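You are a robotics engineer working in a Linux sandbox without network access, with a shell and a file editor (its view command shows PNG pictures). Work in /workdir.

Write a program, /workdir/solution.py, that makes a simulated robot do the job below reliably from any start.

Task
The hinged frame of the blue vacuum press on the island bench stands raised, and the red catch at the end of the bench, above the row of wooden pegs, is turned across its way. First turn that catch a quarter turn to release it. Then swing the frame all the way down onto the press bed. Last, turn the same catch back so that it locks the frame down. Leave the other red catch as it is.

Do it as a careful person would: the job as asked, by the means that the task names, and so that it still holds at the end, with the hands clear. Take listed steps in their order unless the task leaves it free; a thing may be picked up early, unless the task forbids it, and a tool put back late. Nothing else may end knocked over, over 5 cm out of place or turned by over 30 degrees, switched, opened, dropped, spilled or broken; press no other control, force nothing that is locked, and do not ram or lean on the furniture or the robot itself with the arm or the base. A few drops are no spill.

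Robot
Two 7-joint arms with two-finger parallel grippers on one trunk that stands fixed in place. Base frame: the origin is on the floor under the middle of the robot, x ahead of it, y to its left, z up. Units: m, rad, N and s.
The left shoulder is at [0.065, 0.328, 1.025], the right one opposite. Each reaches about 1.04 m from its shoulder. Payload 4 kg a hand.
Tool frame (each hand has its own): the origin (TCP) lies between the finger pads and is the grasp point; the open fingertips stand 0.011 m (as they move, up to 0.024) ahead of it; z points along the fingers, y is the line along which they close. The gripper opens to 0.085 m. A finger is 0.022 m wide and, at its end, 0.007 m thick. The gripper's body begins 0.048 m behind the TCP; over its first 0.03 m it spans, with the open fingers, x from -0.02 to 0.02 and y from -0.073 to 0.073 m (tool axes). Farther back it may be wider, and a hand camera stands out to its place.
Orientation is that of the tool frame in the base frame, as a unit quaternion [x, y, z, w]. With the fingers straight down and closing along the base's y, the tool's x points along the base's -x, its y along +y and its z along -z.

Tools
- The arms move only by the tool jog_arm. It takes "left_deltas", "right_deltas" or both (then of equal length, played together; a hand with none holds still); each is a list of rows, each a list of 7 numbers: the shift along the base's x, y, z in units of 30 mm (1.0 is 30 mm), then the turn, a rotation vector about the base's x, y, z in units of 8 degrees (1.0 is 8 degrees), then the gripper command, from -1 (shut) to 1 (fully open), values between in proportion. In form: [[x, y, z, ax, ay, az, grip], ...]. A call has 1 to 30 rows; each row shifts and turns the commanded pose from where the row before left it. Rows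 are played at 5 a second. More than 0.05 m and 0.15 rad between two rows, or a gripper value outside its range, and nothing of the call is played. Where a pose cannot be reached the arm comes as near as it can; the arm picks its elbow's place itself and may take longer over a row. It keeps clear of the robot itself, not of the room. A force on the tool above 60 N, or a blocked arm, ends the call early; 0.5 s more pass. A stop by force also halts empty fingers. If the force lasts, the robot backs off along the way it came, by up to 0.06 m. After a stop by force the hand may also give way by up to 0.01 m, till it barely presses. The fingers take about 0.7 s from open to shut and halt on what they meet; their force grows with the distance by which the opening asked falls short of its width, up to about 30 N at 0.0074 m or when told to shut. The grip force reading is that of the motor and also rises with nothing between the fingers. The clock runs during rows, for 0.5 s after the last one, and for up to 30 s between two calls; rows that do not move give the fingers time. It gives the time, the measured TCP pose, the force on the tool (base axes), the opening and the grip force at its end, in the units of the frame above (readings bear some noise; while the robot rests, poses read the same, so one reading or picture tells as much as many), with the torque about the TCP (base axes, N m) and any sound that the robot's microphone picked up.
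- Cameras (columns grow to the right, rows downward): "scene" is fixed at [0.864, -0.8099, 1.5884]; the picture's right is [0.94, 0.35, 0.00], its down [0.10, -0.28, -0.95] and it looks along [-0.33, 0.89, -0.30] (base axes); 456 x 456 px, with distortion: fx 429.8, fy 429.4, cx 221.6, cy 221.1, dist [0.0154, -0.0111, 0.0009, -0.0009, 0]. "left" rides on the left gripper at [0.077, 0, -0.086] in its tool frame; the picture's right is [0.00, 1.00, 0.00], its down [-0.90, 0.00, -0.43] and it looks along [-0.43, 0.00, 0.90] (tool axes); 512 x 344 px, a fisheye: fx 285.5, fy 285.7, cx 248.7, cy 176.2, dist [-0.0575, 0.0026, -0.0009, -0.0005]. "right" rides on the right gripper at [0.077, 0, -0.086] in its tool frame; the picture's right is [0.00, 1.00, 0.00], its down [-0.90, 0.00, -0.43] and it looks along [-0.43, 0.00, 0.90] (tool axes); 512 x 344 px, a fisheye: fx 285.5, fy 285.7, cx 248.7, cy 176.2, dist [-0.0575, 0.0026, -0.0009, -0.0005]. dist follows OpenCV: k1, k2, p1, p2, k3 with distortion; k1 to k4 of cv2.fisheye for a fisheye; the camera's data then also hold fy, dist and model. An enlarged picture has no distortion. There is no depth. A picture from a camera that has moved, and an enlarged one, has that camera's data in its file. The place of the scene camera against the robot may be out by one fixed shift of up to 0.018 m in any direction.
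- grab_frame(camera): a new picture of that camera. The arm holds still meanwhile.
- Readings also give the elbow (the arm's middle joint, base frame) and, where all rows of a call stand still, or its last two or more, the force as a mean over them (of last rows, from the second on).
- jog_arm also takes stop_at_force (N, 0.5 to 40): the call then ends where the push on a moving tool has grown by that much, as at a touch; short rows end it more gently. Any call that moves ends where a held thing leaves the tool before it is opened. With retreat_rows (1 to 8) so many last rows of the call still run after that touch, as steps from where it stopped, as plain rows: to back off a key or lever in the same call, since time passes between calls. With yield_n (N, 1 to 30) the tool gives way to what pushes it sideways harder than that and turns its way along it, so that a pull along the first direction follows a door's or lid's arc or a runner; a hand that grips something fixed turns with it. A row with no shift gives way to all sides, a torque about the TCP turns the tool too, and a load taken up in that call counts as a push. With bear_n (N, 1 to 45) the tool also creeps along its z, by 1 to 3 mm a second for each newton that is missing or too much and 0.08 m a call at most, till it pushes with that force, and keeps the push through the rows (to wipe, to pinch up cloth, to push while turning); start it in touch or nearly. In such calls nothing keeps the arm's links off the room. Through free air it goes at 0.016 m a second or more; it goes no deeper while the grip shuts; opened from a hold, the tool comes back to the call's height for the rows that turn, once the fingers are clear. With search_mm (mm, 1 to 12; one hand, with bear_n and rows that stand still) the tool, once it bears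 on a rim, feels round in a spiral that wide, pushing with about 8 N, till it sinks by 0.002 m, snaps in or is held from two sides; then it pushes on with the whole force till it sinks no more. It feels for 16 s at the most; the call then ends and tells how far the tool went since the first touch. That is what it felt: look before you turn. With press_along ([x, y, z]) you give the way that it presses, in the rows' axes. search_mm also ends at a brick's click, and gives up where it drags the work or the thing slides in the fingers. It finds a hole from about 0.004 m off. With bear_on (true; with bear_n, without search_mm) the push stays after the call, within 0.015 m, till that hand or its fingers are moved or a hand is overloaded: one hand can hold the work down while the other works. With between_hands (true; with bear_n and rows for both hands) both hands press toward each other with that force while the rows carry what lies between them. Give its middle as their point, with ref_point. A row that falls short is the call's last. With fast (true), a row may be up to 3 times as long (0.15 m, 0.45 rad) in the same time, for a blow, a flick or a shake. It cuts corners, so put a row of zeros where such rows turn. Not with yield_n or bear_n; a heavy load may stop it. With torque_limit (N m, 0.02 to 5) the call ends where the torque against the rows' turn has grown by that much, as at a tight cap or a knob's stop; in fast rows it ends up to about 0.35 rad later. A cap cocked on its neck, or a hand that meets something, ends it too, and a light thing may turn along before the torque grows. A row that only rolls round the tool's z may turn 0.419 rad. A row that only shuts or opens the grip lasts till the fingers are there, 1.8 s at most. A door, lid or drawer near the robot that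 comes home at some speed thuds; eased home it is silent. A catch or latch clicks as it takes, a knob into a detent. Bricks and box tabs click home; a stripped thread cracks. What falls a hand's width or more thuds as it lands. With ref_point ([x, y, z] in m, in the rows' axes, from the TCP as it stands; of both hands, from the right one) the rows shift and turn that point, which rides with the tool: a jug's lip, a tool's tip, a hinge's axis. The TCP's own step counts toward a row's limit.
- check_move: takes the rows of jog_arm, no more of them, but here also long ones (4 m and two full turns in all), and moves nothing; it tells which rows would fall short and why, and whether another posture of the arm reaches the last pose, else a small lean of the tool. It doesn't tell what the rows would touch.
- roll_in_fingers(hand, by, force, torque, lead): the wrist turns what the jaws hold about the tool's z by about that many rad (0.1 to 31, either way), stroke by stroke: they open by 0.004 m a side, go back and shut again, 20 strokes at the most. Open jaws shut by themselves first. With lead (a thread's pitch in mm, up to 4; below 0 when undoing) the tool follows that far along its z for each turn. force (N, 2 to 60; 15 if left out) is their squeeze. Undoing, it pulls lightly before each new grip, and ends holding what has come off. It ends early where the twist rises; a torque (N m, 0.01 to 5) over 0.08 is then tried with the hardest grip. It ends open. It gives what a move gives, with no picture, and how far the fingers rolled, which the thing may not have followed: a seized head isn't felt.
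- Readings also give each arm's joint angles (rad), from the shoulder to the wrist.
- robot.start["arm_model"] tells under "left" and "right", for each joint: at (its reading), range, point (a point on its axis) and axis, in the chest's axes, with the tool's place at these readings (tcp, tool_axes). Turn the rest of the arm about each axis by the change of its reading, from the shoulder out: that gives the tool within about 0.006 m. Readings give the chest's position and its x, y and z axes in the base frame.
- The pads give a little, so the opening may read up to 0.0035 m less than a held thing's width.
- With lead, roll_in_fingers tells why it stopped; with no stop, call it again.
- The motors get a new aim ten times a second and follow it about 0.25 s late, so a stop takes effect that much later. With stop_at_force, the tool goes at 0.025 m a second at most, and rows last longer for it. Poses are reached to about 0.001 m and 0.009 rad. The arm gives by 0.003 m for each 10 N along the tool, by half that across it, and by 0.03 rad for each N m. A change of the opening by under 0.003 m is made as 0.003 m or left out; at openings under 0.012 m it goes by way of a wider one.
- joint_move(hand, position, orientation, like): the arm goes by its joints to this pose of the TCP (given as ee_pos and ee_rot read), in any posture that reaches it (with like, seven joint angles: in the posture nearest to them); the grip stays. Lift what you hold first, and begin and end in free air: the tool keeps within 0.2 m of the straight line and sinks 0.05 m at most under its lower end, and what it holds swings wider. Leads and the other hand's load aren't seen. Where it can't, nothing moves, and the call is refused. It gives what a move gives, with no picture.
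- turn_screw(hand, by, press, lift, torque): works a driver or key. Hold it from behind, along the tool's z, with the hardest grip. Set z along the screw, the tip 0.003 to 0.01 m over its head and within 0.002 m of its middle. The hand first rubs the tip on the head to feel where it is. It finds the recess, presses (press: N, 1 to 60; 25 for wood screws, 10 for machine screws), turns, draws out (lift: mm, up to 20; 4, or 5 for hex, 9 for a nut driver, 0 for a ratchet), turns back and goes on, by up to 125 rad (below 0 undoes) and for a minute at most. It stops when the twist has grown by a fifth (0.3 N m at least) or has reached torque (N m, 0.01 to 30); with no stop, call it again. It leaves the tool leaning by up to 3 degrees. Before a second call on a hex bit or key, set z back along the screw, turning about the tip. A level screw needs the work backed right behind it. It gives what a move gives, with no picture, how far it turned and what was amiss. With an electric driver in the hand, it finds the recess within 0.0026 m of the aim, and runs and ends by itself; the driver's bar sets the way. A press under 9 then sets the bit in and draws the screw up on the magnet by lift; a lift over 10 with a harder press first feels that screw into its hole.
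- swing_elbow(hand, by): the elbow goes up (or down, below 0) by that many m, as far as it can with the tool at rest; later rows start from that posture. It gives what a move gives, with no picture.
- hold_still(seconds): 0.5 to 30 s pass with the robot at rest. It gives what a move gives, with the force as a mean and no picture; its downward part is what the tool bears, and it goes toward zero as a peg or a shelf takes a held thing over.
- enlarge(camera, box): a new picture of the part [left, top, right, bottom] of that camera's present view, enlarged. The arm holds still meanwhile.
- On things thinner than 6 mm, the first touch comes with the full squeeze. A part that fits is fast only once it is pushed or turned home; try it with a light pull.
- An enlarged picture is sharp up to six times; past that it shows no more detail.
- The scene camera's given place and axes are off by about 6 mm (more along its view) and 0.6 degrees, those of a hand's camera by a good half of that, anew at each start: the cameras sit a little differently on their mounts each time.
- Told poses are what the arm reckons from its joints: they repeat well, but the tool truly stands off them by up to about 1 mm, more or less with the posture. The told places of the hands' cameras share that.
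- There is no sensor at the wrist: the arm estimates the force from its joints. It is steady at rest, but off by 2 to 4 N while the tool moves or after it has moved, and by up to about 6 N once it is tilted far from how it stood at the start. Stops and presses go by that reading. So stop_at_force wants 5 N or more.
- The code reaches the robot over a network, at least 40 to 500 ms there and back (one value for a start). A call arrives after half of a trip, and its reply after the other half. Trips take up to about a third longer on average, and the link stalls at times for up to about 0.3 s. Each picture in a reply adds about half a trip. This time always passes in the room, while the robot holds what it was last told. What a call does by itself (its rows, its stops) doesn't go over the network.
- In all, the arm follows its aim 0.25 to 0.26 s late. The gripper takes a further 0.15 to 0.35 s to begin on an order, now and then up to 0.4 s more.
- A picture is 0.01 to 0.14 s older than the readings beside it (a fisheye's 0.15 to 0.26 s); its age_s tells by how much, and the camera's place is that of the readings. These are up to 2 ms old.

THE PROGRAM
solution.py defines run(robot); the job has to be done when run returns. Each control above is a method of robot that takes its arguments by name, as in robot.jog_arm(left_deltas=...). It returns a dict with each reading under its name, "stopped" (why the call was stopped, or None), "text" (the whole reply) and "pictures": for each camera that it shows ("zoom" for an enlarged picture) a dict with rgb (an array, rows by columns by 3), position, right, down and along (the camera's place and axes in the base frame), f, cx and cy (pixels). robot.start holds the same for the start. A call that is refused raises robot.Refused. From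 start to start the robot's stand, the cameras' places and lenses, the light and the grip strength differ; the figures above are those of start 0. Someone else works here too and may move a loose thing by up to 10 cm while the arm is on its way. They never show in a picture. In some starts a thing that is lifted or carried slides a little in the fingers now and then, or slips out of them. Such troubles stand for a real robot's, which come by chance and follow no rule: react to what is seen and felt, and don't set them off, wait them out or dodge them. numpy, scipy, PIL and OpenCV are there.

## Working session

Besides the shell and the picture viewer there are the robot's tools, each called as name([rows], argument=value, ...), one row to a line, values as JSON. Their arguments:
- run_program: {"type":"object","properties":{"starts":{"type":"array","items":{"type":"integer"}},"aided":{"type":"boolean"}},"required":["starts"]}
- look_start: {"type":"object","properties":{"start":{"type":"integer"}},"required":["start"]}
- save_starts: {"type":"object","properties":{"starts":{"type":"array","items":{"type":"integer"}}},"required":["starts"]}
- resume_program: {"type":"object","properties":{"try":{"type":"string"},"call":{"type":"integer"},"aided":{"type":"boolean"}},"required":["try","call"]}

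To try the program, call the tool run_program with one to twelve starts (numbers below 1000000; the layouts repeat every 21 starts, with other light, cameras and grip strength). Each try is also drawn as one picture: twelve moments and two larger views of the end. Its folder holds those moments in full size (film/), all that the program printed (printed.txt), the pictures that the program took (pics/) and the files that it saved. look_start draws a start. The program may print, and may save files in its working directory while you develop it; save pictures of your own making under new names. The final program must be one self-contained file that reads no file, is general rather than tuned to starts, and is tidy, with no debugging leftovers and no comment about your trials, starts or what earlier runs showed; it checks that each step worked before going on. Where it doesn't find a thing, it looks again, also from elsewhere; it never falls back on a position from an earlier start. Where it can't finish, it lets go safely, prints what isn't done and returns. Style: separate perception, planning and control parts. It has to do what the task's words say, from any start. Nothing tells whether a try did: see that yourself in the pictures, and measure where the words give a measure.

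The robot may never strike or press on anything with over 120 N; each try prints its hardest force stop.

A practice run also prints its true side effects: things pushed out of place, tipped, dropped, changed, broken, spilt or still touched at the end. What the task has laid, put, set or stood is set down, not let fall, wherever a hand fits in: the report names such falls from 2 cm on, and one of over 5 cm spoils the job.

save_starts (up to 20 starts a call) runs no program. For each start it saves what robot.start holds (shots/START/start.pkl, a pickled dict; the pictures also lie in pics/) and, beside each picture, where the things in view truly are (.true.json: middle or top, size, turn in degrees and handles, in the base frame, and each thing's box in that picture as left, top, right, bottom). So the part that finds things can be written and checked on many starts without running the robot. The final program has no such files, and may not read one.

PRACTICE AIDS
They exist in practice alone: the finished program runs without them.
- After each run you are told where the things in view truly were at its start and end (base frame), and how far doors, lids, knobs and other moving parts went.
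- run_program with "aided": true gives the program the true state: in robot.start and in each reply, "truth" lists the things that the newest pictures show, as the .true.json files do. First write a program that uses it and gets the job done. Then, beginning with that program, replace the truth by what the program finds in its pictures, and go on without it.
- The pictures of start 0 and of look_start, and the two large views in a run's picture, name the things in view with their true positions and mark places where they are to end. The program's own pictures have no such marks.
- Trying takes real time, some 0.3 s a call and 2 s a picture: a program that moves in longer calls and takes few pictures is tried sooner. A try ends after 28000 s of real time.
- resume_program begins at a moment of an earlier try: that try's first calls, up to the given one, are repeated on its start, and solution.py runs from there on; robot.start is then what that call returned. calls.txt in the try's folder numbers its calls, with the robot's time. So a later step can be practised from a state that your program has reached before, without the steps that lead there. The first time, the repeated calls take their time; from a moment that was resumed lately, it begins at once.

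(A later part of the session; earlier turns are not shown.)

```bash
cd /workdir; cat > solution.py <<'EOF'
import numpy as np, pickle
from scipy.spatial.transform import Rotation as R

def rows_to(r, hand, pos, rot, grip=1.0, n=None):
    p0=np.array(r[hand+'_ee_pos']); R0=R.from_quat(r[hand+'_ee_rot'])
    d=np.array(pos)-p0; w=(rot*R0.inv()).as_rotvec()
    if n is None: n=int(max(np.ceil(np.linalg.norm(d)/0.03),np.ceil(np.linalg.norm(w)/0.12),1))
    return [list(d/n/0.03)+list(np.degrees(w)/n/8)+[grip]]*n

def tool(z,y):
    z=np.array(z,float);z/=np.linalg.norm(z);y=np.array(y,float);y-=z*(y@z);y/=np.linalg.norm(y)
    return R.from_matrix(np.c_[np.cross(y,z),y,z])

def run(robot):
    r=robot.start
    print(r['truth'])
    z=robot.enlarge(camera='scene',box=[160,290,240,370]); print(z['text']); print({k:v for k,v in z['pictures']['zoom'].items() if k!='rgb'})
    z=robot.enlarge(camera='scene',box=[320,160,420,260])
    rows=rows_to(r,'left',[0.50,0.05,1.25],tool([0,0,-1],[0,1,0]))
    r=robot.jog_arm(left_deltas=rows); print(r['text']); print(r.keys(), r['pictures'].keys())
    z=robot.enlarge(camera='left',box=[100,60,300,260]); print({k:v for k,v in z['pictures']['zoom'].items() if k!='rgb'})
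    rows=rows_to(r,'right',[0.55,-0.30,1.45],tool([0.5,0.3,-0.8],[-0.5,1,0]))
    r=robot.jog_arm(right_deltas=rows); print(r['text'])
    print(r['truth'])
    r=robot.grab_frame(camera='right'); print(r['text'])
EOF
```

```text
(no output)
```

run_program(starts=[0], aided=true)

```text
start 0: the program ran to its end; ended at 6 s after 6 calls; force stops 0; side effects: none; picture: runs/004_start0/film.png
truly, at the start (base frame, m): left press catch middle [0.515, -0.02, 1.05], turned to 0.0 degrees (shut 0.0, open 90.0); press frame middle [0.914, -0.006, 1.211], turned to 60.0 degrees (shut 0.0, open 80.0); vacuum pump switch middle [0.576, -0.174, 0.943], turned to -0.0 degrees (shut 0.0, open 50.0)
truly, at the end (base frame, m): left press catch middle [0.515, -0.02, 1.05], turned to 0.0 degrees (shut 0.0, open 90.0); press frame middle [0.914, -0.006, 1.211], turned to 60.0 degrees (shut 0.0, open 80.0); vacuum pump switch middle [0.576, -0.174, 0.943], turned to -0.0 degrees (shut 0.0, open 50.0)
truly, parts that move: left press catch turns from 0 (shut) to 90 (open) degrees: 0 at the start, 0 to 0 on the way, 0 at the end; press frame turns from 0 (shut) to 80 (open) degrees: 60 at the start, 60 to 60 on the way, 60 at the end; vacuum pump switch turns from 0 (shut) to 50 (open) degrees: -0 at the start, -0 to -0 on the way, -0 at the end
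8]
right_elbow: [0.1919, -0.5729, 1.342]
left joints allow a turn about the tool's z of: [0.698, -5.236]
chest position: [-0.0001, -0.0001, 1.0248]
chest axes: [[1.0, -0.0001, 0.0], [0.0001, 1.0, 0.0], [0.0, 0.0, 1.0]]
dict_keys(['stopped', 'text', 't', 'left_ee_pos', 'left_ee_rot', 'left_force', 'left_torque', 'left_opening', 'left_finger_force', 'left_joint angles', 'left_elbow', 'left hand out of reach, approached as far as the arm can', 'right_ee_pos', 'right_ee_rot', 'right_force', 'right_torque', 'right_opening', 'right_finger_force', 'right_joint angles', 'right_elbow', "left joints allow a turn about the tool's z of", 'chest position', 'chest axes', 'truth', 'pictures']) dict_keys([])
{'position': array([0.3905, 0.1231, 1.3046]), 'right': array([-0.0012,  1.    , -0.0057]), 'down': array([0.9001, 0.0035, 0.4356]), 'along': array([ 0.4356, -0.0046, -0.9001]), 'f': 609.8, 'cx': 389.9, 'cy': 302.5, 'age_s': 0.217}
t: 6.1
left_ee_pos: [0.4676, 0.1227, 1.2191]
left_ee_rot: [-0.001, 1.0, -0.003, 0.002]
left_force: [0.5, -0.3, -0.3]
left_torque: [0.07, 0.16, 0.03]
left_opening: 0.0852
left_finger_force: 0.0
left_joint angles: [3.058, -0.586, 1.819, 0.824, 0.653, 2.049, 2.288]
left_elbow: [0.288, 0.3359, 1.379]
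right_ee_pos: [0.5143, -0.3067, 1.385]
right_ee_rot: [-0.181, 0.951, 0.076, 0.24]
right_force: [1.6, 0.9, 0.1]
right_torque: [-0.24, 0.13, 0.03]
right_opening: 0.0852
right_finger_force: 0.0
right_joint angles: [2.477, -0.536, 1.159, 0.562, 0.99, 2.053, 3.061]
right_elbow: [0.2311, -0.4519, 1.3891]
right hand out of reach, approached as far as the arm can: row 11 (row 11: joint 6, 7 at its end (1 is at the shoulder); short by 0.018 m and 0.035 rad)
right joints allow a turn about the tool's z of: [6.283, 0.0]
chest position: [-0.0001, 0.0, 1.0248]
chest axes: [[1.0, 0.0, 0.0], [0.0, 1.0, 0.0], [0.0, 0.0, 1.0]]
[{'name': 'left press catch', 'centre': [0.515, -0.02, 1.05], 'handles': [[0.511, -0.016, 1.058]], 'moves': 'turns', 'axis': [0.0, 0.0, -1.0], 'pivot': [0.511, -0.016, 1.04], 'now': 0.0, 'shut_open': [0.0, 90.0]}, {'name': 'press frame', 'centre': [0.914, -0.006, 1.211], 'handles': [[0.864, -0.055, 1.417]], 'moves': 'turns', 'axis': [-0.71, 0.71, 0.0], 'pivot': [0.985, 0.066, 1.01], 'now': 60.0, 'shut_open': [0.0, 80.0]}, {'name': 'vacuum pump switch', 'centre': [0.576, -0.174, 0.943], 'handles': [[0.571, -0.178, 0.94]], 'moves': 'turns', 'axis': [-0.71, 0.71, 0.0], 'pivot': [0.587, -0.163, 0.95], 'now': -0.0, 'shut_open': [0.0, 50.0]}]
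taken
```

```bash
cd /workdir; ls -R runs/004_start0; cat runs/004_start0/printed.txt | head -80; cat runs/004_start0/calls.txt
```

```text
runs/004_start0:
calls.txt
film
film.png
pics
printed.txt
solution.py

runs/004_start0/film:
00_0s.png
01_0s.png
02_0s.png
03_6s.png
04_6s.png
05_6s.png
06_6s.png
07_6s.png
08_6s.png
09_6s.png
10_6s.png
11_6s.png

runs/004_start0/pics:
000_left.json
000_left.png
000_right.json
000_right.png
000_scene.json
000_scene.png
001_zoom.json
001_zoom.png
002_zoom.json
002_zoom.png
004_zoom.json
004_zoom.png
007_right.json
007_right.png
[{'name': 'left press catch', 'centre': [0.515, -0.02, 1.05], 'handles': [[0.511, -0.016, 1.058]], 'moves': 'turns', 'axis': [0.0, 0.0, -1.0], 'pivot': [0.511, -0.016, 1.04], 'now': 0.0, 'shut_open': [0.0, 90.0]}, {'name': 'press frame', 'centre': [0.914, -0.006, 1.211], 'handles': [[0.864, -0.055, 1.417]], 'moves': 'turns', 'axis': [-0.71, 0.71, 0.0], 'pivot': [0.985, 0.066, 1.01], 'now': 60.0, 'shut_open': [0.0, 80.0]}, {'name': 'vacuum pump switch', 'centre': [0.576, -0.174, 0.943], 'handles': [[0.571, -0.178, 0.94]], 'moves': 'turns', 'axis': [-0.71, 0.71, 0.0], 'pivot': [0.587, -0.163, 0.95], 'now': -0.0, 'shut_open': [0.0, 50.0]}]
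5.71 times; it has an f, cx and cy of its own
{'position': array([ 0.864 , -0.8099,  1.5884]), 'right': array([0.9367, 0.3502, 0.    ]), 'down': array([ 0.1039, -0.2778, -0.955 ]), 'along': array([-0.3345,  0.8945, -0.2965]), 'f': 2454.3, 'cx': 350.9, 'cy': -392.9, 'age_s': 0.044}
t: 3.0
left_ee_pos: [0.4676, 0.1223, 1.2195]
left_ee_rot: [-0.001, 1.0, -0.002, 0.002]
left_force: [0.0, -0.4, -0.6]
left_torque: [0.07, 0.03, -0.03]
left_opening: 0.0852
left_finger_force: 0.1
left_joint angles: [3.061, -0.586, 1.82, 0.822, 0.653, 2.051, 2.288]
left_elbow: [0.2879, 0.3351, 1.3791]
left hand out of reach, approached as far as the arm can: row 10 (row 10: joint 1, 6 at its end (1 is at the shoulder); short by 0.029 m and 0.0 rad)
right_ee_pos: [0.3732, -0.3354, 1.1299]
right_ee_rot: [-0.001, 1.0, -0.002, 0.002]
right_force: [0.2, -0.2, 0.9]
right_torque: [0.03, 0.06, 0.0]
right_opening: 0.0852
right_finger_force: 0.0
right_joint angles: [2.039, -0.73, 1.045, 1.62, 0.654, 1.874, 2.238]
right_elbow: [0.1919, -0.5729, 1.342]
left joints allow a turn about the tool's z of: [0.698, -5.236]
chest position: [-0.0001, -0.0001, 1.0248]
chest axes: [[1.0, -0.0001, 0.0], [0.0001, 1.0, 0.0], [0.0, 0.0, 1.0]]
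dict_keys(['stopped', 'text', 't', 'left_ee_pos', 'left_ee_rot', 'left_force', 'left_torque', 'left_opening', 'left_finger_force', 'left_joint angles', 'left_elbow', 'left hand out of reach, approached as far as the arm can', 'right_ee_pos', 'right_ee_rot', 'right_force', 'right_torque', 'right_opening', 'right_finger_force', 'right_joint angles', 'right_elbow', "left joints allow a turn about the tool's z of", 'chest position', 'chest axes', 'truth', 'pictures']) dict_keys([])
{'position': array([0.3905, 0.1231, 1.3046]), 'right': array([-0.0012,  1.    , -0.0057]), 'down': array([0.9001, 0.0035, 0.4356]), 'along': array([ 0.4356, -0.0046, -0.9001]), 'f': 609.8, 'cx': 389.9, 'cy': 302.5, 'age_s': 0.217}
t: 6.1
left_ee_pos: [0.4676, 0.1227, 1.2191]
left_ee_rot: [-0.001, 1.0, -0.003, 0.002]
left_force: [0.5, -0.3, -0.3]
left_torque: [0.07, 0.16, 0.03]
left_opening: 0.0852
left_finger_force: 0.0
left_joint angles: [3.058, -0.586, 1.819, 0.824, 0.653, 2.049, 2.288]
left_elbow: [0.288, 0.3359, 1.379]
right_ee_pos: [0.5143, -0.3067, 1.385]
right_ee_rot: [-0.181, 0.951, 0.076, 0.24]
right_force: [1.6, 0.9, 0.1]
right_torque: [-0.24, 0.13, 0.03]
right_opening: 0.0852
right_finger_force: 0.0
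right_joint angles: [2.477, -0.536, 1.159, 0.562, 0.99, 2.053, 3.061]
right_elbow: [0.2311, -0.4519, 1.3891]
right hand out of reach, approached as far as the arm can: row 11 (row 11: joint 6, 7 at its end (1 is at the shoulder); short by 0.018 m and 0.035 rad)
right joints allow a turn about the tool's z of: [6.283, 0.0]
chest position: [-0.0001, 0.0, 1.0248]
chest axes: [[1.0, 0.0, 0.0], [0.0, 1.0, 0.0], [0.0, 0.0, 1.0]]
[{'name': 'left press catch', 'centre': [0.515, -0.02, 1.05], 'handles': [[0.511, -0.016, 1.058]], 'moves': 'turns', 'axis': [0.0, 0.0, -1.0], 'pivot': [0.511, -0.016, 1.04], 'now': 0.0, 'shut_open': [0.0, 90.0]}, {'name': 'press frame', 'centre': [0.914, -0.006, 1.211], 'handles': [[0.864, -0.055, 1.417]], 'moves': 'turns', 'axis': [-0.71, 0.71, 0.0], 'pivot': [0.985, 0.066, 1.01], 'now': 60.0, 'shut_open': [0.0, 80.0]}, {'name': 'vacuum pump switch', 'centre': [0.576, -0.174, 0.943], 'handles': [[0.571, -0.178, 0.94]], 'moves': 'turns', 'axis': [-0.71, 0.71, 0.0], 'pivot': [0.587, -0.163, 0.95], 'now': -0.0, 'shut_open': [0.0, 50.0]}]
taken
1 0.1 s enlarge
2 0.3 s enlarge
3 3.0 s jog_arm
4 3.2 s enlarge
5 6.1 s jog_arm
6 6.2 s grab_frame
```

View /workdir/runs/004_start0/film.png

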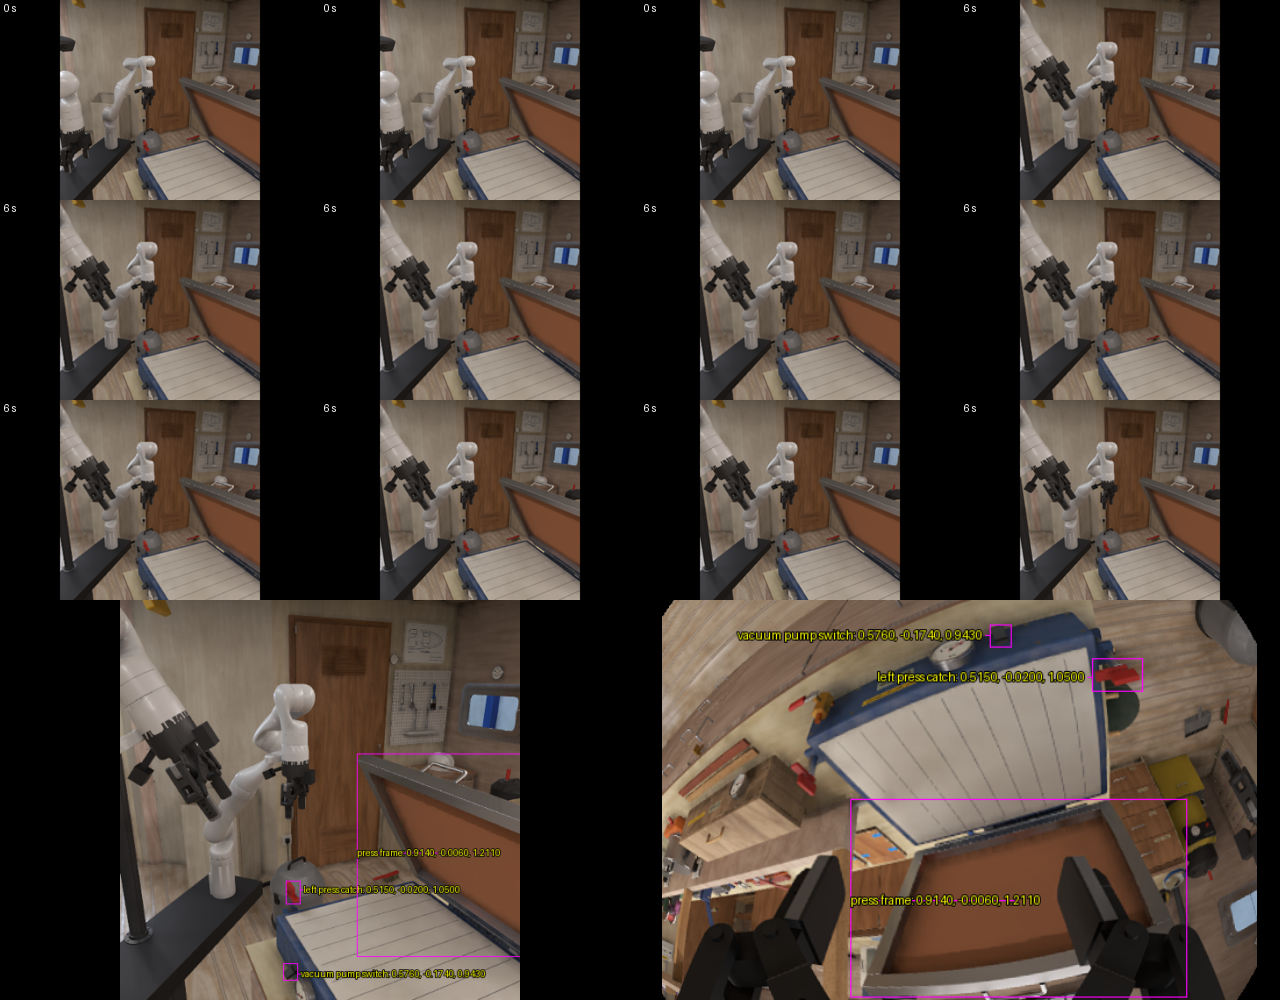

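```bash
cd /workdir; python3 -c "
from PIL import Image
ims=[Image.open(f'runs/004_start0/pics/{n}.png').convert('RGB') for n in ('001_zoom','002_zoom','004_zoom','007_right')]
print([i.size for i in ims])
W=Image.new('RGB',(1024,1000))
W.paste(ims[0],(0,0));W.paste(ims[1],(512,0));W.paste(ims[2],(0,480));W.paste(ims[3],(512,520));W.save('tmp/a.png')
"
```

```text
[(456, 456), (456, 456), (512, 512), (512, 344)]
```

View /workdir/tmp/a.png

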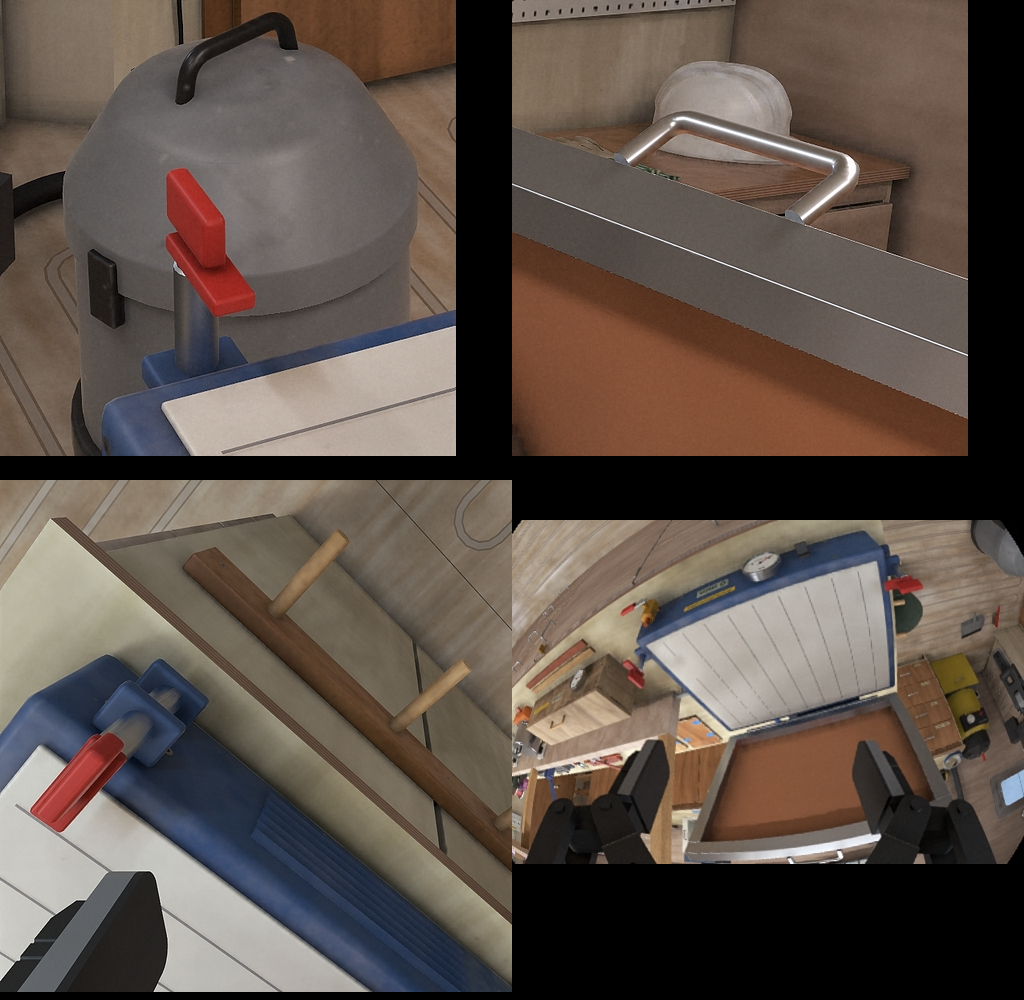

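```bash
cd /workdir; mkdir -p dev; cat > dev/lib.py <<'EOF'
import numpy as np, pickle, json, cv2
from scipy.spatial.transform import Rotation as R
from PIL import Image
def unit(a): a=np.asarray(a,float); return a/np.linalg.norm(a)
def rotm(a,t):
    K=np.array([[0,-a[2],a[1]],[a[2],0,-a[0]],[-a[1],a[0],0]])
    return np.eye(3)+np.sin(t)*K+(1-np.cos(t))*K@K
def tool(z,y):
    z=unit(z);y=np.array(y,float);y=unit(y-z*(y@z))
    return np.c_[np.cross(y,z),y,z]
class Arm:
    def __init__(s,start,hand):
        m=start['arm_model'][hand]; c=np.array(start['chest position'])
        s.at=np.array(m['at']); s.rng=np.array(m['range']); s.pt=np.array(m['point'])+c
        s.ax=np.array([unit(a) for a in m['axis']]); s.tcp=np.array(m['tcp'])+c
        s.Rt=R.from_matrix(np.array(m['tool_axes']).T).as_matrix()
    def fk(s,q):
        Rm=np.eye(3);t=np.zeros(3);P=[];A=[]
        for i in range(7):
            P.append(Rm@s.pt[i]+t);A.append(Rm@s.ax[i])
            Ri=rotm(s.ax[i],q[i]-s.at[i])
            t=t+Rm@(s.pt[i]-Ri@s.pt[i]);Rm=Rm@Ri
        return Rm@s.tcp+t,Rm@s.Rt,np.array(P),np.array(A)
    def ik(s,p,Rg,q0,it=80,margin=0.02):
        q=np.array(q0,float);lo=s.rng[:,0]+margin;hi=s.rng[:,1]-margin
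        q=np.clip(q,lo,hi)
        for k in range(it):
            pp,Rr,P,A=s.fk(q)
            e=np.r_[p-pp,0.3*R.from_matrix(Rg@Rr.T).as_rotvec()]
            if np.linalg.norm(e)<2e-4: return q,np.linalg.norm(e)
            J=np.r_[np.cross(A,pp-P).T,0.3*A.T]
            free=np.ones(7,bool)
            for _ in range(3):
                Jf=J*free
                dq=Jf.T@np.linalg.solve(Jf@Jf.T+4e-4*np.eye(6),e)
                bad=((q<=lo+1e-9)&(dq<0))|((q>=hi-1e-9)&(dq>0))
                if not (bad&free).any(): break
                free&=~bad
            dq*=min(1,0.3/max(1e-9,np.abs(dq).max()))
            q=np.clip(q+dq,lo,hi)
        return q,np.linalg.norm(e)
def loadpic(base):
    c=json.load(open(base+'.json')); c['rgb']=np.array(Image.open(base+'.png').convert('RGB')); return c
def project(c,P):
    P=np.atleast_2d(np.asarray(P,float))-np.array(c['position'])
    X=P@np.array([c['right'],c['down'],c['along']]).T
    m=c.get('model'); fy=c.get('fy',c['f'])
    if m=='fisheye':
        r=np.hypot(X[:,0],X[:,1]);th=np.arctan2(r,X[:,2]);k=c['dist']
        td=th*(1+k[0]*th**2+k[1]*th**4+k[2]*th**6+k[3]*th**8)
        x=X[:,0]*td/np.maximum(r,1e-12);y=X[:,1]*td/np.maximum(r,1e-12)
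    else:
        x=X[:,0]/X[:,2];y=X[:,1]/X[:,2]
        if m=='radial':
            k1,k2,p1,p2,k3=c['dist'];r2=x*x+y*y;g=1+k1*r2+k2*r2**2+k3*r2**3
            x,y=x*g+2*p1*x*y+p2*(r2+2*x*x),y*g+p1*(r2+2*y*y)+2*p2*x*y
    return np.c_[c['f']*x+c['cx'],fy*y+c['cy']]
def ray(c,uv):
    uv=np.atleast_2d(np.asarray(uv,float));m=c.get('model');fy=c.get('fy',c['f'])
    x=(uv[:,0]-c['cx'])/c['f'];y=(uv[:,1]-c['cy'])/fy
    if m=='fisheye':
        td=np.hypot(x,y);th=td.copy();k=c['dist']
        for _ in range(20): th=td/(1+k[0]*th**2+k[1]*th**4+k[2]*th**6+k[3]*th**8)
        s=np.sin(th)/np.maximum(td,1e-12);X=np.c_[x*s,y*s,np.cos(th)]
    else:
        if m=='radial':
            p=cv2.undistortPoints(np.c_[x,y].reshape(-1,1,2),np.eye(3),np.array(c['dist'],float)).reshape(-1,2);x,y=p.T
        X=np.c_[x,y,np.ones_like(x)]
    D=X@np.array([c['right'],c['down'],c['along']])
    return D/np.linalg.norm(D,axis=1,keepdims=True)
def tri(obs):
    A=np.zeros((3,3));b=np.zeros(3)
    for c,uv in obs:
        d=ray(c,uv)[0];M=np.eye(3)-np.outer(d,d);A+=M;b+=M@np.array(c['position'])
    return np.linalg.solve(A,b)
U=unit([-1,-1,0]);V=unit([-1,1,0]);Z=np.array([0,0,1.])
PIV={0:np.array([0.985,0.0655,1.01]),1:np.array([0.9143,0.1362,1.01]),2:np.array([0.9497,0.1009,1.01])}
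EOF
cat > dev/reach.py <<'EOF'
from lib import *
st=pickle.load(open('../shots/0/start.pkl','rb'))
L=Arm(st,'left');Rr=Arm(st,'right')
print(L.fk([3.058, -0.586, 1.819, 0.824, 0.653, 2.049, 2.288])[0], Rr.fk([2.477, -0.536, 1.159, 0.562, 0.99, 2.053, 3.061])[0])
rng=np.random.default_rng(0)
def sols(A,p,Rg,n=30):
    out=[]
    for i in range(n):
        q0=A.at if i==0 else rng.uniform(A.rng[:,0],A.rng[:,1])
        q,e=A.ik(p,Rg,q0)
        if e<1e-3: out.append((i,q))
    return out
np.set_printoptions(precision=2,suppress=True,linewidth=150)
for name,A in(('L',L),('R',Rr)):
  for lay in (0,1):
    P=PIV[lay]; c=P+0.393*U+0.277*V; c[2]=1.058
    for yaw in (45,135,225,315):
        Rg=tool([0,0,-1],[np.cos(np.radians(yaw)),np.sin(np.radians(yaw)),0])
        s=sols(A,c,Rg,12)
        print(name,lay,yaw,len(s),s[0] if s else None)
EOF
cd dev; time python3 reach.py
```

```text
[0.46777838 0.1232586  1.21926886] [ 0.5140232  -0.30644584  1.38526267]
L 0 45 6 (4, array([-2.95, -1.09,  1.35,  0.92,  1.29,  2.02,  2.69]))
L 0 135 5 (1, array([ 0.81,  0.66,  0.37,  0.91, -0.22,  1.61,  1.83]))
L 0 225 6 (1, array([ 1.13,  1.  ,  1.69,  0.92,  1.99, -1.98, -2.44]))
L 0 315 8 (1, array([ 1.12,  0.88,  1.39,  0.92,  2.23, -1.85,  2.19]))
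L 1 45 7 (0, array([ 3.02, -0.73,  1.7 ,  1.36,  0.73,  1.64,  2.71]))
L 1 135 8 (0, array([ 3.03, -0.68,  1.79,  1.36,  0.67,  1.6 ,  1.19]))
L 1 225 7 (0, array([ 3.03, -0.68,  1.79,  1.36,  0.66,  1.6 , -0.38]))
L 1 315 8 (1, array([-0.  ,  0.65, -1.22,  1.31,  0.61,  1.57, -1.91]))
R 0 45 4 (2, array([ 0.18,  0.81, -1.14,  0.97,  0.73,  1.71,  1.32]))
R 0 135 4 (3, array([-2.07, -1.03, -1.36,  0.97, -1.2 ,  2.02, -2.31]))
R 0 225 5 (1, array([-2.07, -1.  , -1.43,  0.97, -1.14,  1.98, -0.75]))
R 0 315 4 (5, array([ 1.14,  0.97,  1.69,  1.03, -1.09,  1.95,  0.8 ]))
R 1 45 9 (1, array([-2.88, -0.79,  1.94,  1.07,  0.73,  1.69,  1.13]))
R 1 135 7 (1, array([ 1.1 ,  0.61,  0.64,  1.06,  2.8 , -1.58,  0.23]))
R 1 225 3 (1, array([ 0.49,  0.64, -0.64,  1.02,  0.37,  1.58, -1.81]))
R 1 315 5 (1, array([-1.86, -0.97, -1.47,  1.01, -1.08,  1.95,  0.64]))
real	0m1.947s
user	0m1.974s
sys	0m0.111s
```

```bash
cd /workdir; cat > dev/head.py <<'EOF'
import sys; sys.path.insert(0,'/workdir/dev')
EOF
(cat dev/lib.py; cat <<'EOF'

CAMP=np.array([0.077,0,-0.086]); CAMR=np.array([[0,1,0],[-0.902,0,-0.431],[-0.431,0,0.902]]).T
def view_pose(eye,target,down):
    a=unit(np.array(target)-eye); d=np.array(down,float); d=unit(d-a*(d@a)); r=np.cross(d,a)
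    Rt=R.from_matrix(np.c_[r,d,a]@CAMR.T).as_matrix()
    return np.array(eye)-Rt@CAMP,Rt
def best(A,p,Rg,q_now,n=40):
    rng=np.random.default_rng(0);b=None
    for i in range(n):
        q0=np.array([0.4,0.5,0,1.2,0,1.2,0])+rng.normal(size=7)*[0.5,0.3,0.5,0.3,1,0.5,2]
        q,e=A.ik(p,Rg,q0,margin=0.1)
        if e<1e-3:
            c=np.abs(q-q_now).sum()*0.2+abs(q[2])+abs(q[0])*0.5+(5 if q[1]<0 else 0)
            if b is None or c<b[0]: b=(c,q)
    return None if b is None else b[1]
def run(robot):
    r=robot.start; arms={h:Arm(r,h) for h in('left','right')}
    P=PIV[0]
    def W(u,v,z): return P+u*U+v*V+z*Z
    def look(h,eye,tg,down,half):
        nonlocal r
        p,Rt=view_pose(eye,tg,down); q=best(arms[h],p,Rt,np.array(r[h+'_joint angles']))
        print(h,p.round(3),None if q is None else q.round(2))
        if q is None: return
        try:
            r=robot.joint_move(hand=h,position=list(p),orientation=list(R.from_matrix(Rt).as_quat()),like=list(q))
        except robot.Refused as e:
            print('refused',e); return
        print(r['t'],r['stopped'],r[h+'_ee_pos'],r[h+'_joint angles'])
        g=robot.grab_frame(camera=h)
        z=robot.enlarge(camera=h,box=[249-half,176-half,249+half,176+half])
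    c=W(0.393,0.277,0.04)
    look('left',W(0.393,0.277,0.30),c,[1,-0.5,0],50)
    look('left',W(0.60,0.29,0.12),c,[0,0,1],60)
    look('left',W(0.393,0.52,0.12),c,[0,0,1],60)
    look('left',W(0.25,0.55,0.42),W(0.19,0.0,0.39),[0,0,1],50)
    look('left',W(0.35,0.55,0.50),W(0.19,0.0,0.39),[0,0,1],50)
    look('left',W(0.2,0.55,0.25),W(0.12,0.25,0.2),[0,0,1],165)
    look('right',W(0.55,-0.1,0.55),W(0.19,0.0,0.39),[0,0,1],60)
    look('right',W(0.62,-0.1,0.35),W(0.25,0.0,0.1),[0,0,1],165)
EOF
) > solution.py
```

```text
(no output)
```

run_program(starts=[0], aided=true)

```text
start 0: the program ran to its end; ended at 23 s after 15 calls; force stops 0; side effects: none; picture: runs/005_start0/film.png
truly, at the start (base frame, m): left press catch middle [0.515, -0.02, 1.05], turned to 0.0 degrees (shut 0.0, open 90.0); press frame middle [0.914, -0.006, 1.211], turned to 60.0 degrees (shut 0.0, open 80.0); vacuum pump switch middle [0.576, -0.174, 0.943], turned to -0.0 degrees (shut 0.0, open 50.0)
truly, at the end (base frame, m): left press catch middle [0.507, -0.022, 1.05], turned to 72.6 degrees (shut 0.0, open 90.0); press frame middle [0.914, -0.006, 1.211], turned to 60.0 degrees (shut 0.0, open 80.0); vacuum pump switch middle [0.576, -0.174, 0.943], turned to -0.0 degrees (shut 0.0, open 50.0)
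truly, parts that move: left press catch turns from 0 (shut) to 90 (open) degrees: 0 at the start, 0 to 72.6 on the way, 72.6 at the end; press frame turns from 0 (shut) to 80 (open) degrees: 60 at the start, 60 to 60 on the way, 60 at the end; vacuum pump switch turns from 0 (shut) to 50 (open) degrees: -0 at the start, -0 to -0 on the way, -0 at the end
left [ 0.54  -0.031  1.199] None
left [ 0.442 -0.078  1.12 ] [1.19 0.72 0.02 0.84 0.72 1.8  1.34]
4.9 None [0.4422, -0.0777, 1.1206] [1.192, 0.717, 0.023, 0.841, 0.719, 1.799, 1.339]
left [0.421 0.074 1.126] [-1.35  0.36 -2.12  2.04  0.47  0.51  2.93]
12.5 None [0.4211, 0.0737, 1.1264] [-1.292, 0.384, -2.107, 2.039, 0.55, 0.532, 2.852]
left [0.507 0.207 1.456] [-0.99  0.64 -2.39  1.09  0.93  1.38  2.95]
16.3 None [0.5071, 0.2075, 1.4566] [-0.998, 0.639, -2.379, 1.091, 0.915, 1.372, 2.967]
left [0.449 0.152 1.521] [-0.61  0.25 -1.89  0.57  0.78  1.69  2.95]
19.0 None [0.4489, 0.1521, 1.5211] [-0.635, 0.246, -1.887, 0.578, 0.747, 1.682, 2.957]
left [0.554 0.256 1.274] [-1.35  0.65 -2.09  1.61  0.73  0.89  2.95]
23.0 None [0.5539, 0.2564, 1.2742] [-1.328, 0.663, -2.103, 1.614, 0.778, 0.906, 2.918]
right [ 0.723 -0.294  1.546] None
right [ 0.672 -0.348  1.327] None
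```

```bash
cd /workdir; cat > dev/mont.py <<'EOF'
import sys,glob
from PIL import Image, ImageDraw
def mont(files,out,cols=3,cell=(512,512)):
    rows=(len(files)+cols-1)//cols
    W=Image.new('RGB',(cell[0]*cols,cell[1]*rows))
    for i,f in enumerate(files):
        im=Image.open(f).convert('RGB') if isinstance(f,str) else Image.fromarray(f)
        im.thumbnail(cell)
        if isinstance(f,str): ImageDraw.Draw(im).text((4,4),'/'.join(f.split('/')[-3::2]),fill=(255,255,0))
        W.paste(im,((i%cols)*cell[0],(i//cols)*cell[1]))
    W.save(out)
if __name__=='__main__':
    mont(sys.argv[3:],sys.argv[1],int(sys.argv[2]))
EOF
ls runs/005_start0/pics/*.png; python3 dev/mont.py tmp/a.png 3 runs/005_start0/pics/*zoom.png
```

```text
runs/005_start0/pics/000_left.png
runs/005_start0/pics/000_right.png
runs/005_start0/pics/000_scene.png
runs/005_start0/pics/002_left.png
runs/005_start0/pics/004_zoom.png
runs/005_start0/pics/007_left.png
runs/005_start0/pics/008_zoom.png
runs/005_start0/pics/010_left.png
runs/005_start0/pics/011_zoom.png
runs/005_start0/pics/014_left.png
runs/005_start0/pics/015_zoom.png
runs/005_start0/pics/017_left.png
runs/005_start0/pics/018_zoom.png
```

View /workdir/tmp/a.png

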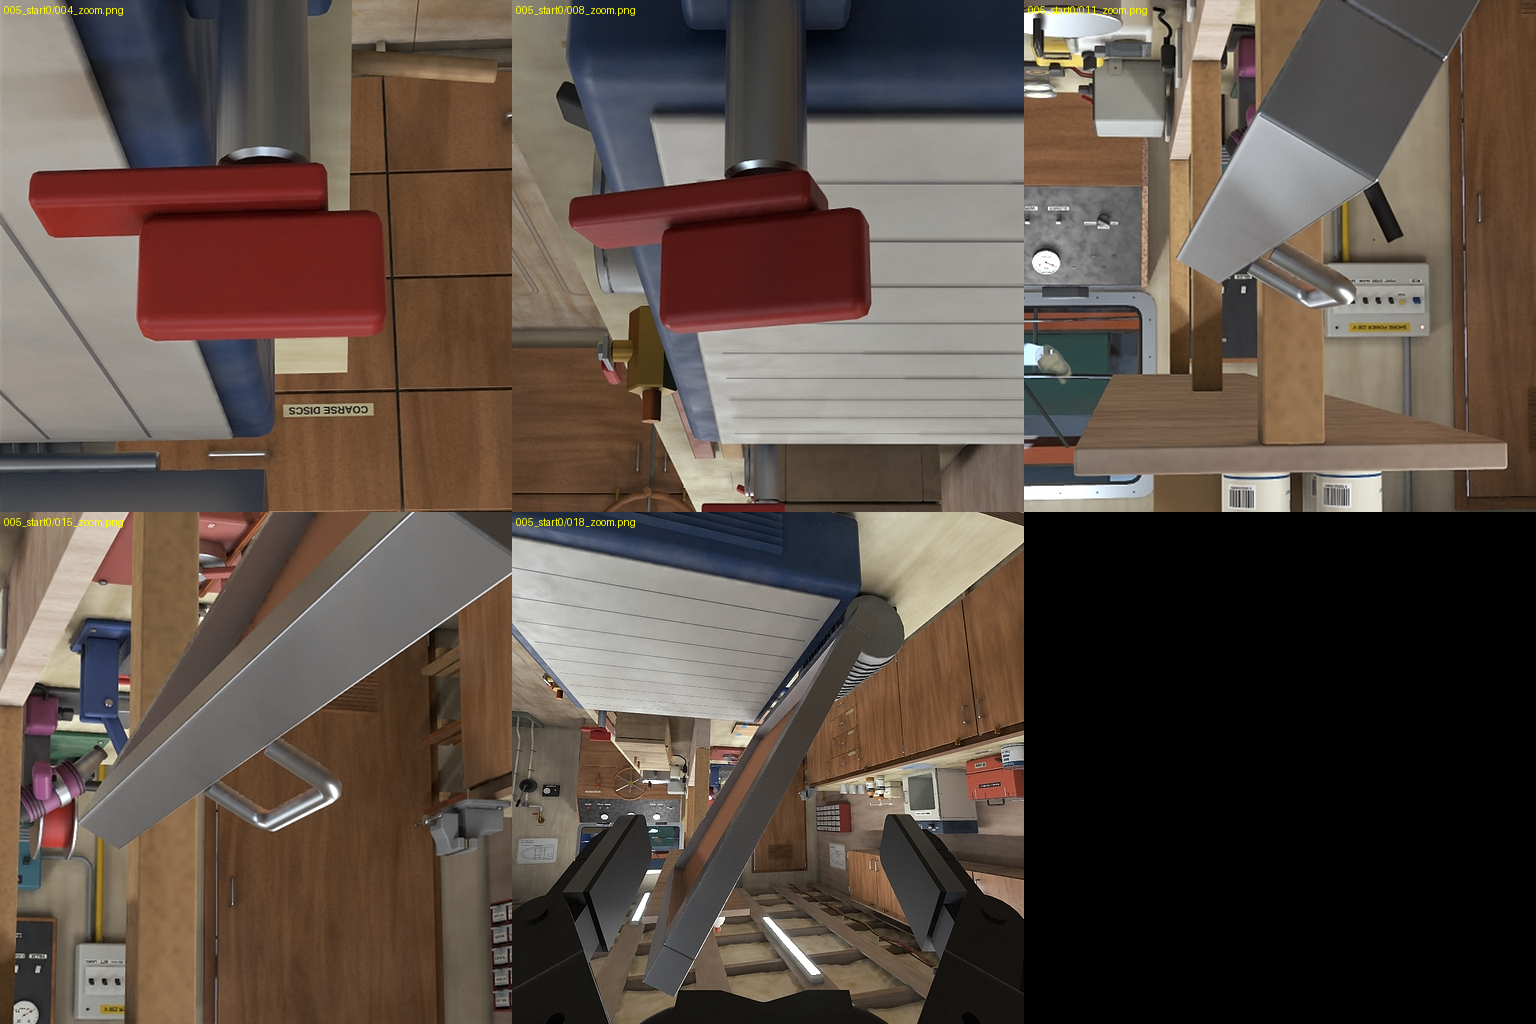

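```bash
cd /workdir/dev; cat > meas.py <<'EOF'
from lib import *
np.set_printoptions(precision=4,suppress=True,linewidth=150)
P=PIV[0];B=np.array([U,V,Z])
def loc(p): return B@(p-P)
def plane(c,uv,ax,val):
    d=B@ray(c,uv)[0];o=loc(np.array(c['position']));return o+d*(val-o[ax])/d[ax]
def fr(l,th=60):
    t=np.radians(th);return np.array([l[0]*np.cos(t)+l[2]*np.sin(t),l[1],-l[0]*np.sin(t)+l[2]*np.cos(t)])
D='../runs/005_start0/pics/'
a,b,c,d,e=[loadpic(D+n+'_zoom') for n in('004','008','011','015','018')]
print('catch from front')
for n,uv,u in (('wing top l',(139,322),0.399),('wing top r',(386,318),0.399),('wing bot l',(141,215),0.399),('wing bot r',(383,212),0.399),('tongue tip bot',(30,173),0.402),('tongue tip top',(30,202),0.402),('tongue back',(327,164),0.402),('post l',(222,100),0.393),('post r',(308,100),0.393),('wing back top',(260,338),0.389)):
    print(n,plane(a,uv,0,u))
print('frame')
for n,uc,ud,ue in (('far bot',(1177-1024,258),(79,823-512),None),('far top',(1221-1024,283),(118,849-512),None),('near bot',(1259-1024,112),None,(643-512,982-512)),('near top',(1378-1024,180),None,(675-512,995-512)),('handle near corner',(1346-1024,292),(331,792-512),None),('handle far corner',(1317-1024,302),(267,823-512),None)):
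    obs=[(k,uv) for k,uv in((c,uc),(d,ud),(e,ue)) if uv]
    p=tri(obs);print(n,loc(p),fr(loc(p)))
for n,uv in (('near bot',(1259-1024,112)),('near top',(1378-1024,180)),('seam',(1445-1024,58))):
    for v in (0.25,0.255,0.26): print(n,fr(plane(c,uv,1,v)))
print('bed')
for n,uv in (('back left',(840-512,600-512)),('back right',(756-512,721-512)),('front right',(598-512,711-512))):
    for z in (-0.01,-0.015,-0.02): print(n,plane(e,uv,2,z))
for z in (-0.01,-0.015,-0.02):print('front left',plane(b,(651-512,120),2,z))
EOF
python3 meas.py
```

```text
catch from front
wing top l [0.399  0.2557 0.0544]
wing top r [0.399  0.3001 0.0545]
wing bot l [0.399  0.2553 0.0333]
wing bot r [0.399  0.3004 0.034 ]
tongue tip bot [0.402  0.2343 0.0254]
tongue tip top [0.402  0.2348 0.0314]
tongue back [0.402  0.2903 0.0253]
post l [0.393  0.2696 0.0062]
post r [0.393  0.2868 0.0068]
wing back top [0.389  0.277  0.0547]
frame
far bot [ 0.2215 -0.2569  0.3779] [ 0.438  -0.2569 -0.0029]
far top [ 0.1964 -0.2661  0.3913] [ 0.4371 -0.2661  0.0256]
near bot [0.2229 0.2635 0.375 ] [ 0.4362  0.2635 -0.0055]
near top [0.1982 0.2614 0.3885] [0.4356 0.2614 0.0226]
handle near corner [0.1699 0.035  0.4054] [0.4361 0.035  0.0555]
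handle far corner [ 0.1703 -0.0483  0.4065] [ 0.4371 -0.0483  0.0558]
near bot [ 0.4337  0.25   -0.0053]
near bot [ 0.4346  0.255  -0.0053]
near bot [ 0.4355  0.26   -0.0053]
near top [0.4334 0.25   0.024 ]
near top [0.4343 0.255  0.0235]
near top [0.4352 0.26   0.023 ]
seam [0.403  0.25   0.0236]
seam [0.4044 0.255  0.0231]
seam [0.4058 0.26   0.0226]
bed
back left [ 0.0254  0.2424 -0.01  ]
back left [ 0.022   0.2364 -0.015 ]
back left [ 0.0187  0.2305 -0.02  ]
back right [ 0.0157 -0.2431 -0.01  ]
back right [ 0.0121 -0.2584 -0.015 ]
back right [ 0.0086 -0.2736 -0.02  ]
front right [ 0.4027 -0.2634 -0.01  ]
front right [ 0.4066 -0.279  -0.015 ]
front right [ 0.4105 -0.2946 -0.02  ]
front left [ 0.4233  0.2401 -0.01  ]
front left [ 0.4245  0.2294 -0.015 ]
front left [ 0.4257  0.2187 -0.02  ]
```

```bash
cd /workdir; cat > dev/ctl.py <<'EOF'

np.set_printoptions(precision=4,suppress=True,linewidth=170)
class Ctl:
    def __init__(s,robot):
        s.robot=robot;s.r=robot.start;s.grip={'left':1.0,'right':1.0}
        s.st=pickle.load(open('/workdir/shots/0/start.pkl','rb')) if 'arm_model' not in s.r else s.r
        s.arms={h:Arm(s.st,h) for h in('left','right')}
    def pose(s,h): return np.array(s.r[h+'_ee_pos']),R.from_quat(s.r[h+'_ee_rot']).as_matrix()
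    def show(s,h,tag=''):
        r=s.r
        tr={t['name'][:11]:t.get('now') for t in r.get('truth',[])}
        ex=[(k,v) for k,v in r.items() if not any(k.startswith(p) for p in('left_','right_','chest','text','truth','pictures','stopped','arm_model')) and k!='t' and 'joints allow' not in k]
        print(tag,r['t'],r['stopped'],r[h+'_ee_pos'],'F',r[h+'_force'],'T',r[h+'_torque'],'o',r[h+'_opening'],r[h+'_finger_force'],'q',r[h+'_joint angles'],tr,ex)
    def path(s,h,poses,grip=None,tag='',**kw):
        if grip is not None: s.grip[h]=grip
        p,Rm=s.pose(h);rows=[]
        for p1,R1 in poses:
            rows.append(list((p1-p)/0.03)+list(np.degrees(R.from_matrix(R1@Rm.T).as_rotvec())/8)+[s.grip[h]]);p,Rm=p1,R1
        for i in range(0,len(rows),30):
            s.r=s.robot.jog_arm(**{h+'_deltas':rows[i:i+30]},**kw)
            s.show(h,tag)
            if s.r['stopped']: break
    def line(s,h,p1,R1,step=0.025,turn=0.1,**kw):
        p,Rm=s.pose(h);w=R.from_matrix(R1@Rm.T).as_rotvec()
        n=int(max(1,np.ceil(np.linalg.norm(p1-p)/step),np.ceil(np.linalg.norm(w)/turn)))
        s.path(h,[(p+(p1-p)*k/n,R.from_rotvec(w*k/n).as_matrix()@Rm) for k in range(1,n+1)],**kw)
    def jaw(s,h,w,tag='jaw'):
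        s.grip[h]=float(np.clip(w/0.0425-1,-1,1))
        s.r=s.robot.jog_arm(**{h+'_deltas':[[0]*6+[s.grip[h]]]*3});s.show(h,tag)
    def jmove(s,h,p,Rm,q0):
        q,e=s.arms[h].ik(p,Rm,q0,margin=0.1);print('like',q,e)
        s.r=s.robot.joint_move(hand=h,position=list(p),orientation=list(R.from_matrix(Rm).as_quat()),like=list(q));s.show(h,'jmove')
def dn(th):
    t=np.radians(th);return U*np.cos(t)+Z*np.sin(t),-U*np.sin(t)+Z*np.cos(t)
EOF
(cat dev/lib.py dev/ctl.py; cat <<'EOF'
def run(robot):
    c=Ctl(robot)
    tr={t['name']:t for t in c.r['truth']}
    P=np.array(tr['press frame']['pivot']);K=np.array(tr['left press catch']['pivot'])
    R0=tool(-Z,U)
    c.jmove('left',np.array([0.36,0.2,1.2]),R0,[0.6,0.3,0,1.5,0,1.4,0])
    c.line('left',K+[0,0,0.09],R0,grip=0.0)
    robot.grab_frame(camera='left')
    c.line('left',K+[0,0,0.031],R0,step=0.01)
    c.jaw('left',0)
    robot.grab_frame(camera='left')
    p,Rm=c.pose('left')
    for k in range(1,7):
        c.line('left',p,rotm(-Z,np.radians(15*k))@Rm,turn=0.06,tag='turn')
    c.line('left',p,rotm(-Z,np.radians(100))@Rm,turn=0.03,torque_limit=0.5,tag='stop')
    c.line('left',p,rotm(-Z,np.radians(90))@Rm,turn=0.03,tag='back')
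    c.jaw('left',0.04)
    c.line('left',K+[0,0,0.12],c.pose('left')[1])
    robot.grab_frame(camera='left')
    def rail(th,out=0,r=0.36):
        d,n=dn(th);return P+d*r+n*0.009+V*(0.256+out),tool(-V,-n)
    c.line('left',np.array([0.42,0.2,1.25]),c.pose('left')[1],grip=1)
    c.line('left',*rail(60,0.1))
    robot.grab_frame(camera='left')
    c.line('left',*rail(60),step=0.015)
    c.jaw('left',0)
    th=60
    for goal in (55,50,45,40,35,30,25):
        c.path('left',[rail(t) for t in np.linspace(th,goal,5)[1:]]+[rail(goal)]*3,tag=f'arc{goal}');th=goal
        if goal in(45,35,25):
            c.jaw('left',0.06);c.r=robot.hold_still(seconds=2);print(robot.grab_frame(camera='scene')['truth']);c.show('left','free')
            c.jaw('left',0)
    c.jaw('left',0.07)
    c.line('left',*rail(25,0.06))
    c.r=robot.hold_still(seconds=5)
    robot.grab_frame(camera='left')
EOF
) > solution.py
```

```text
(no output)
```

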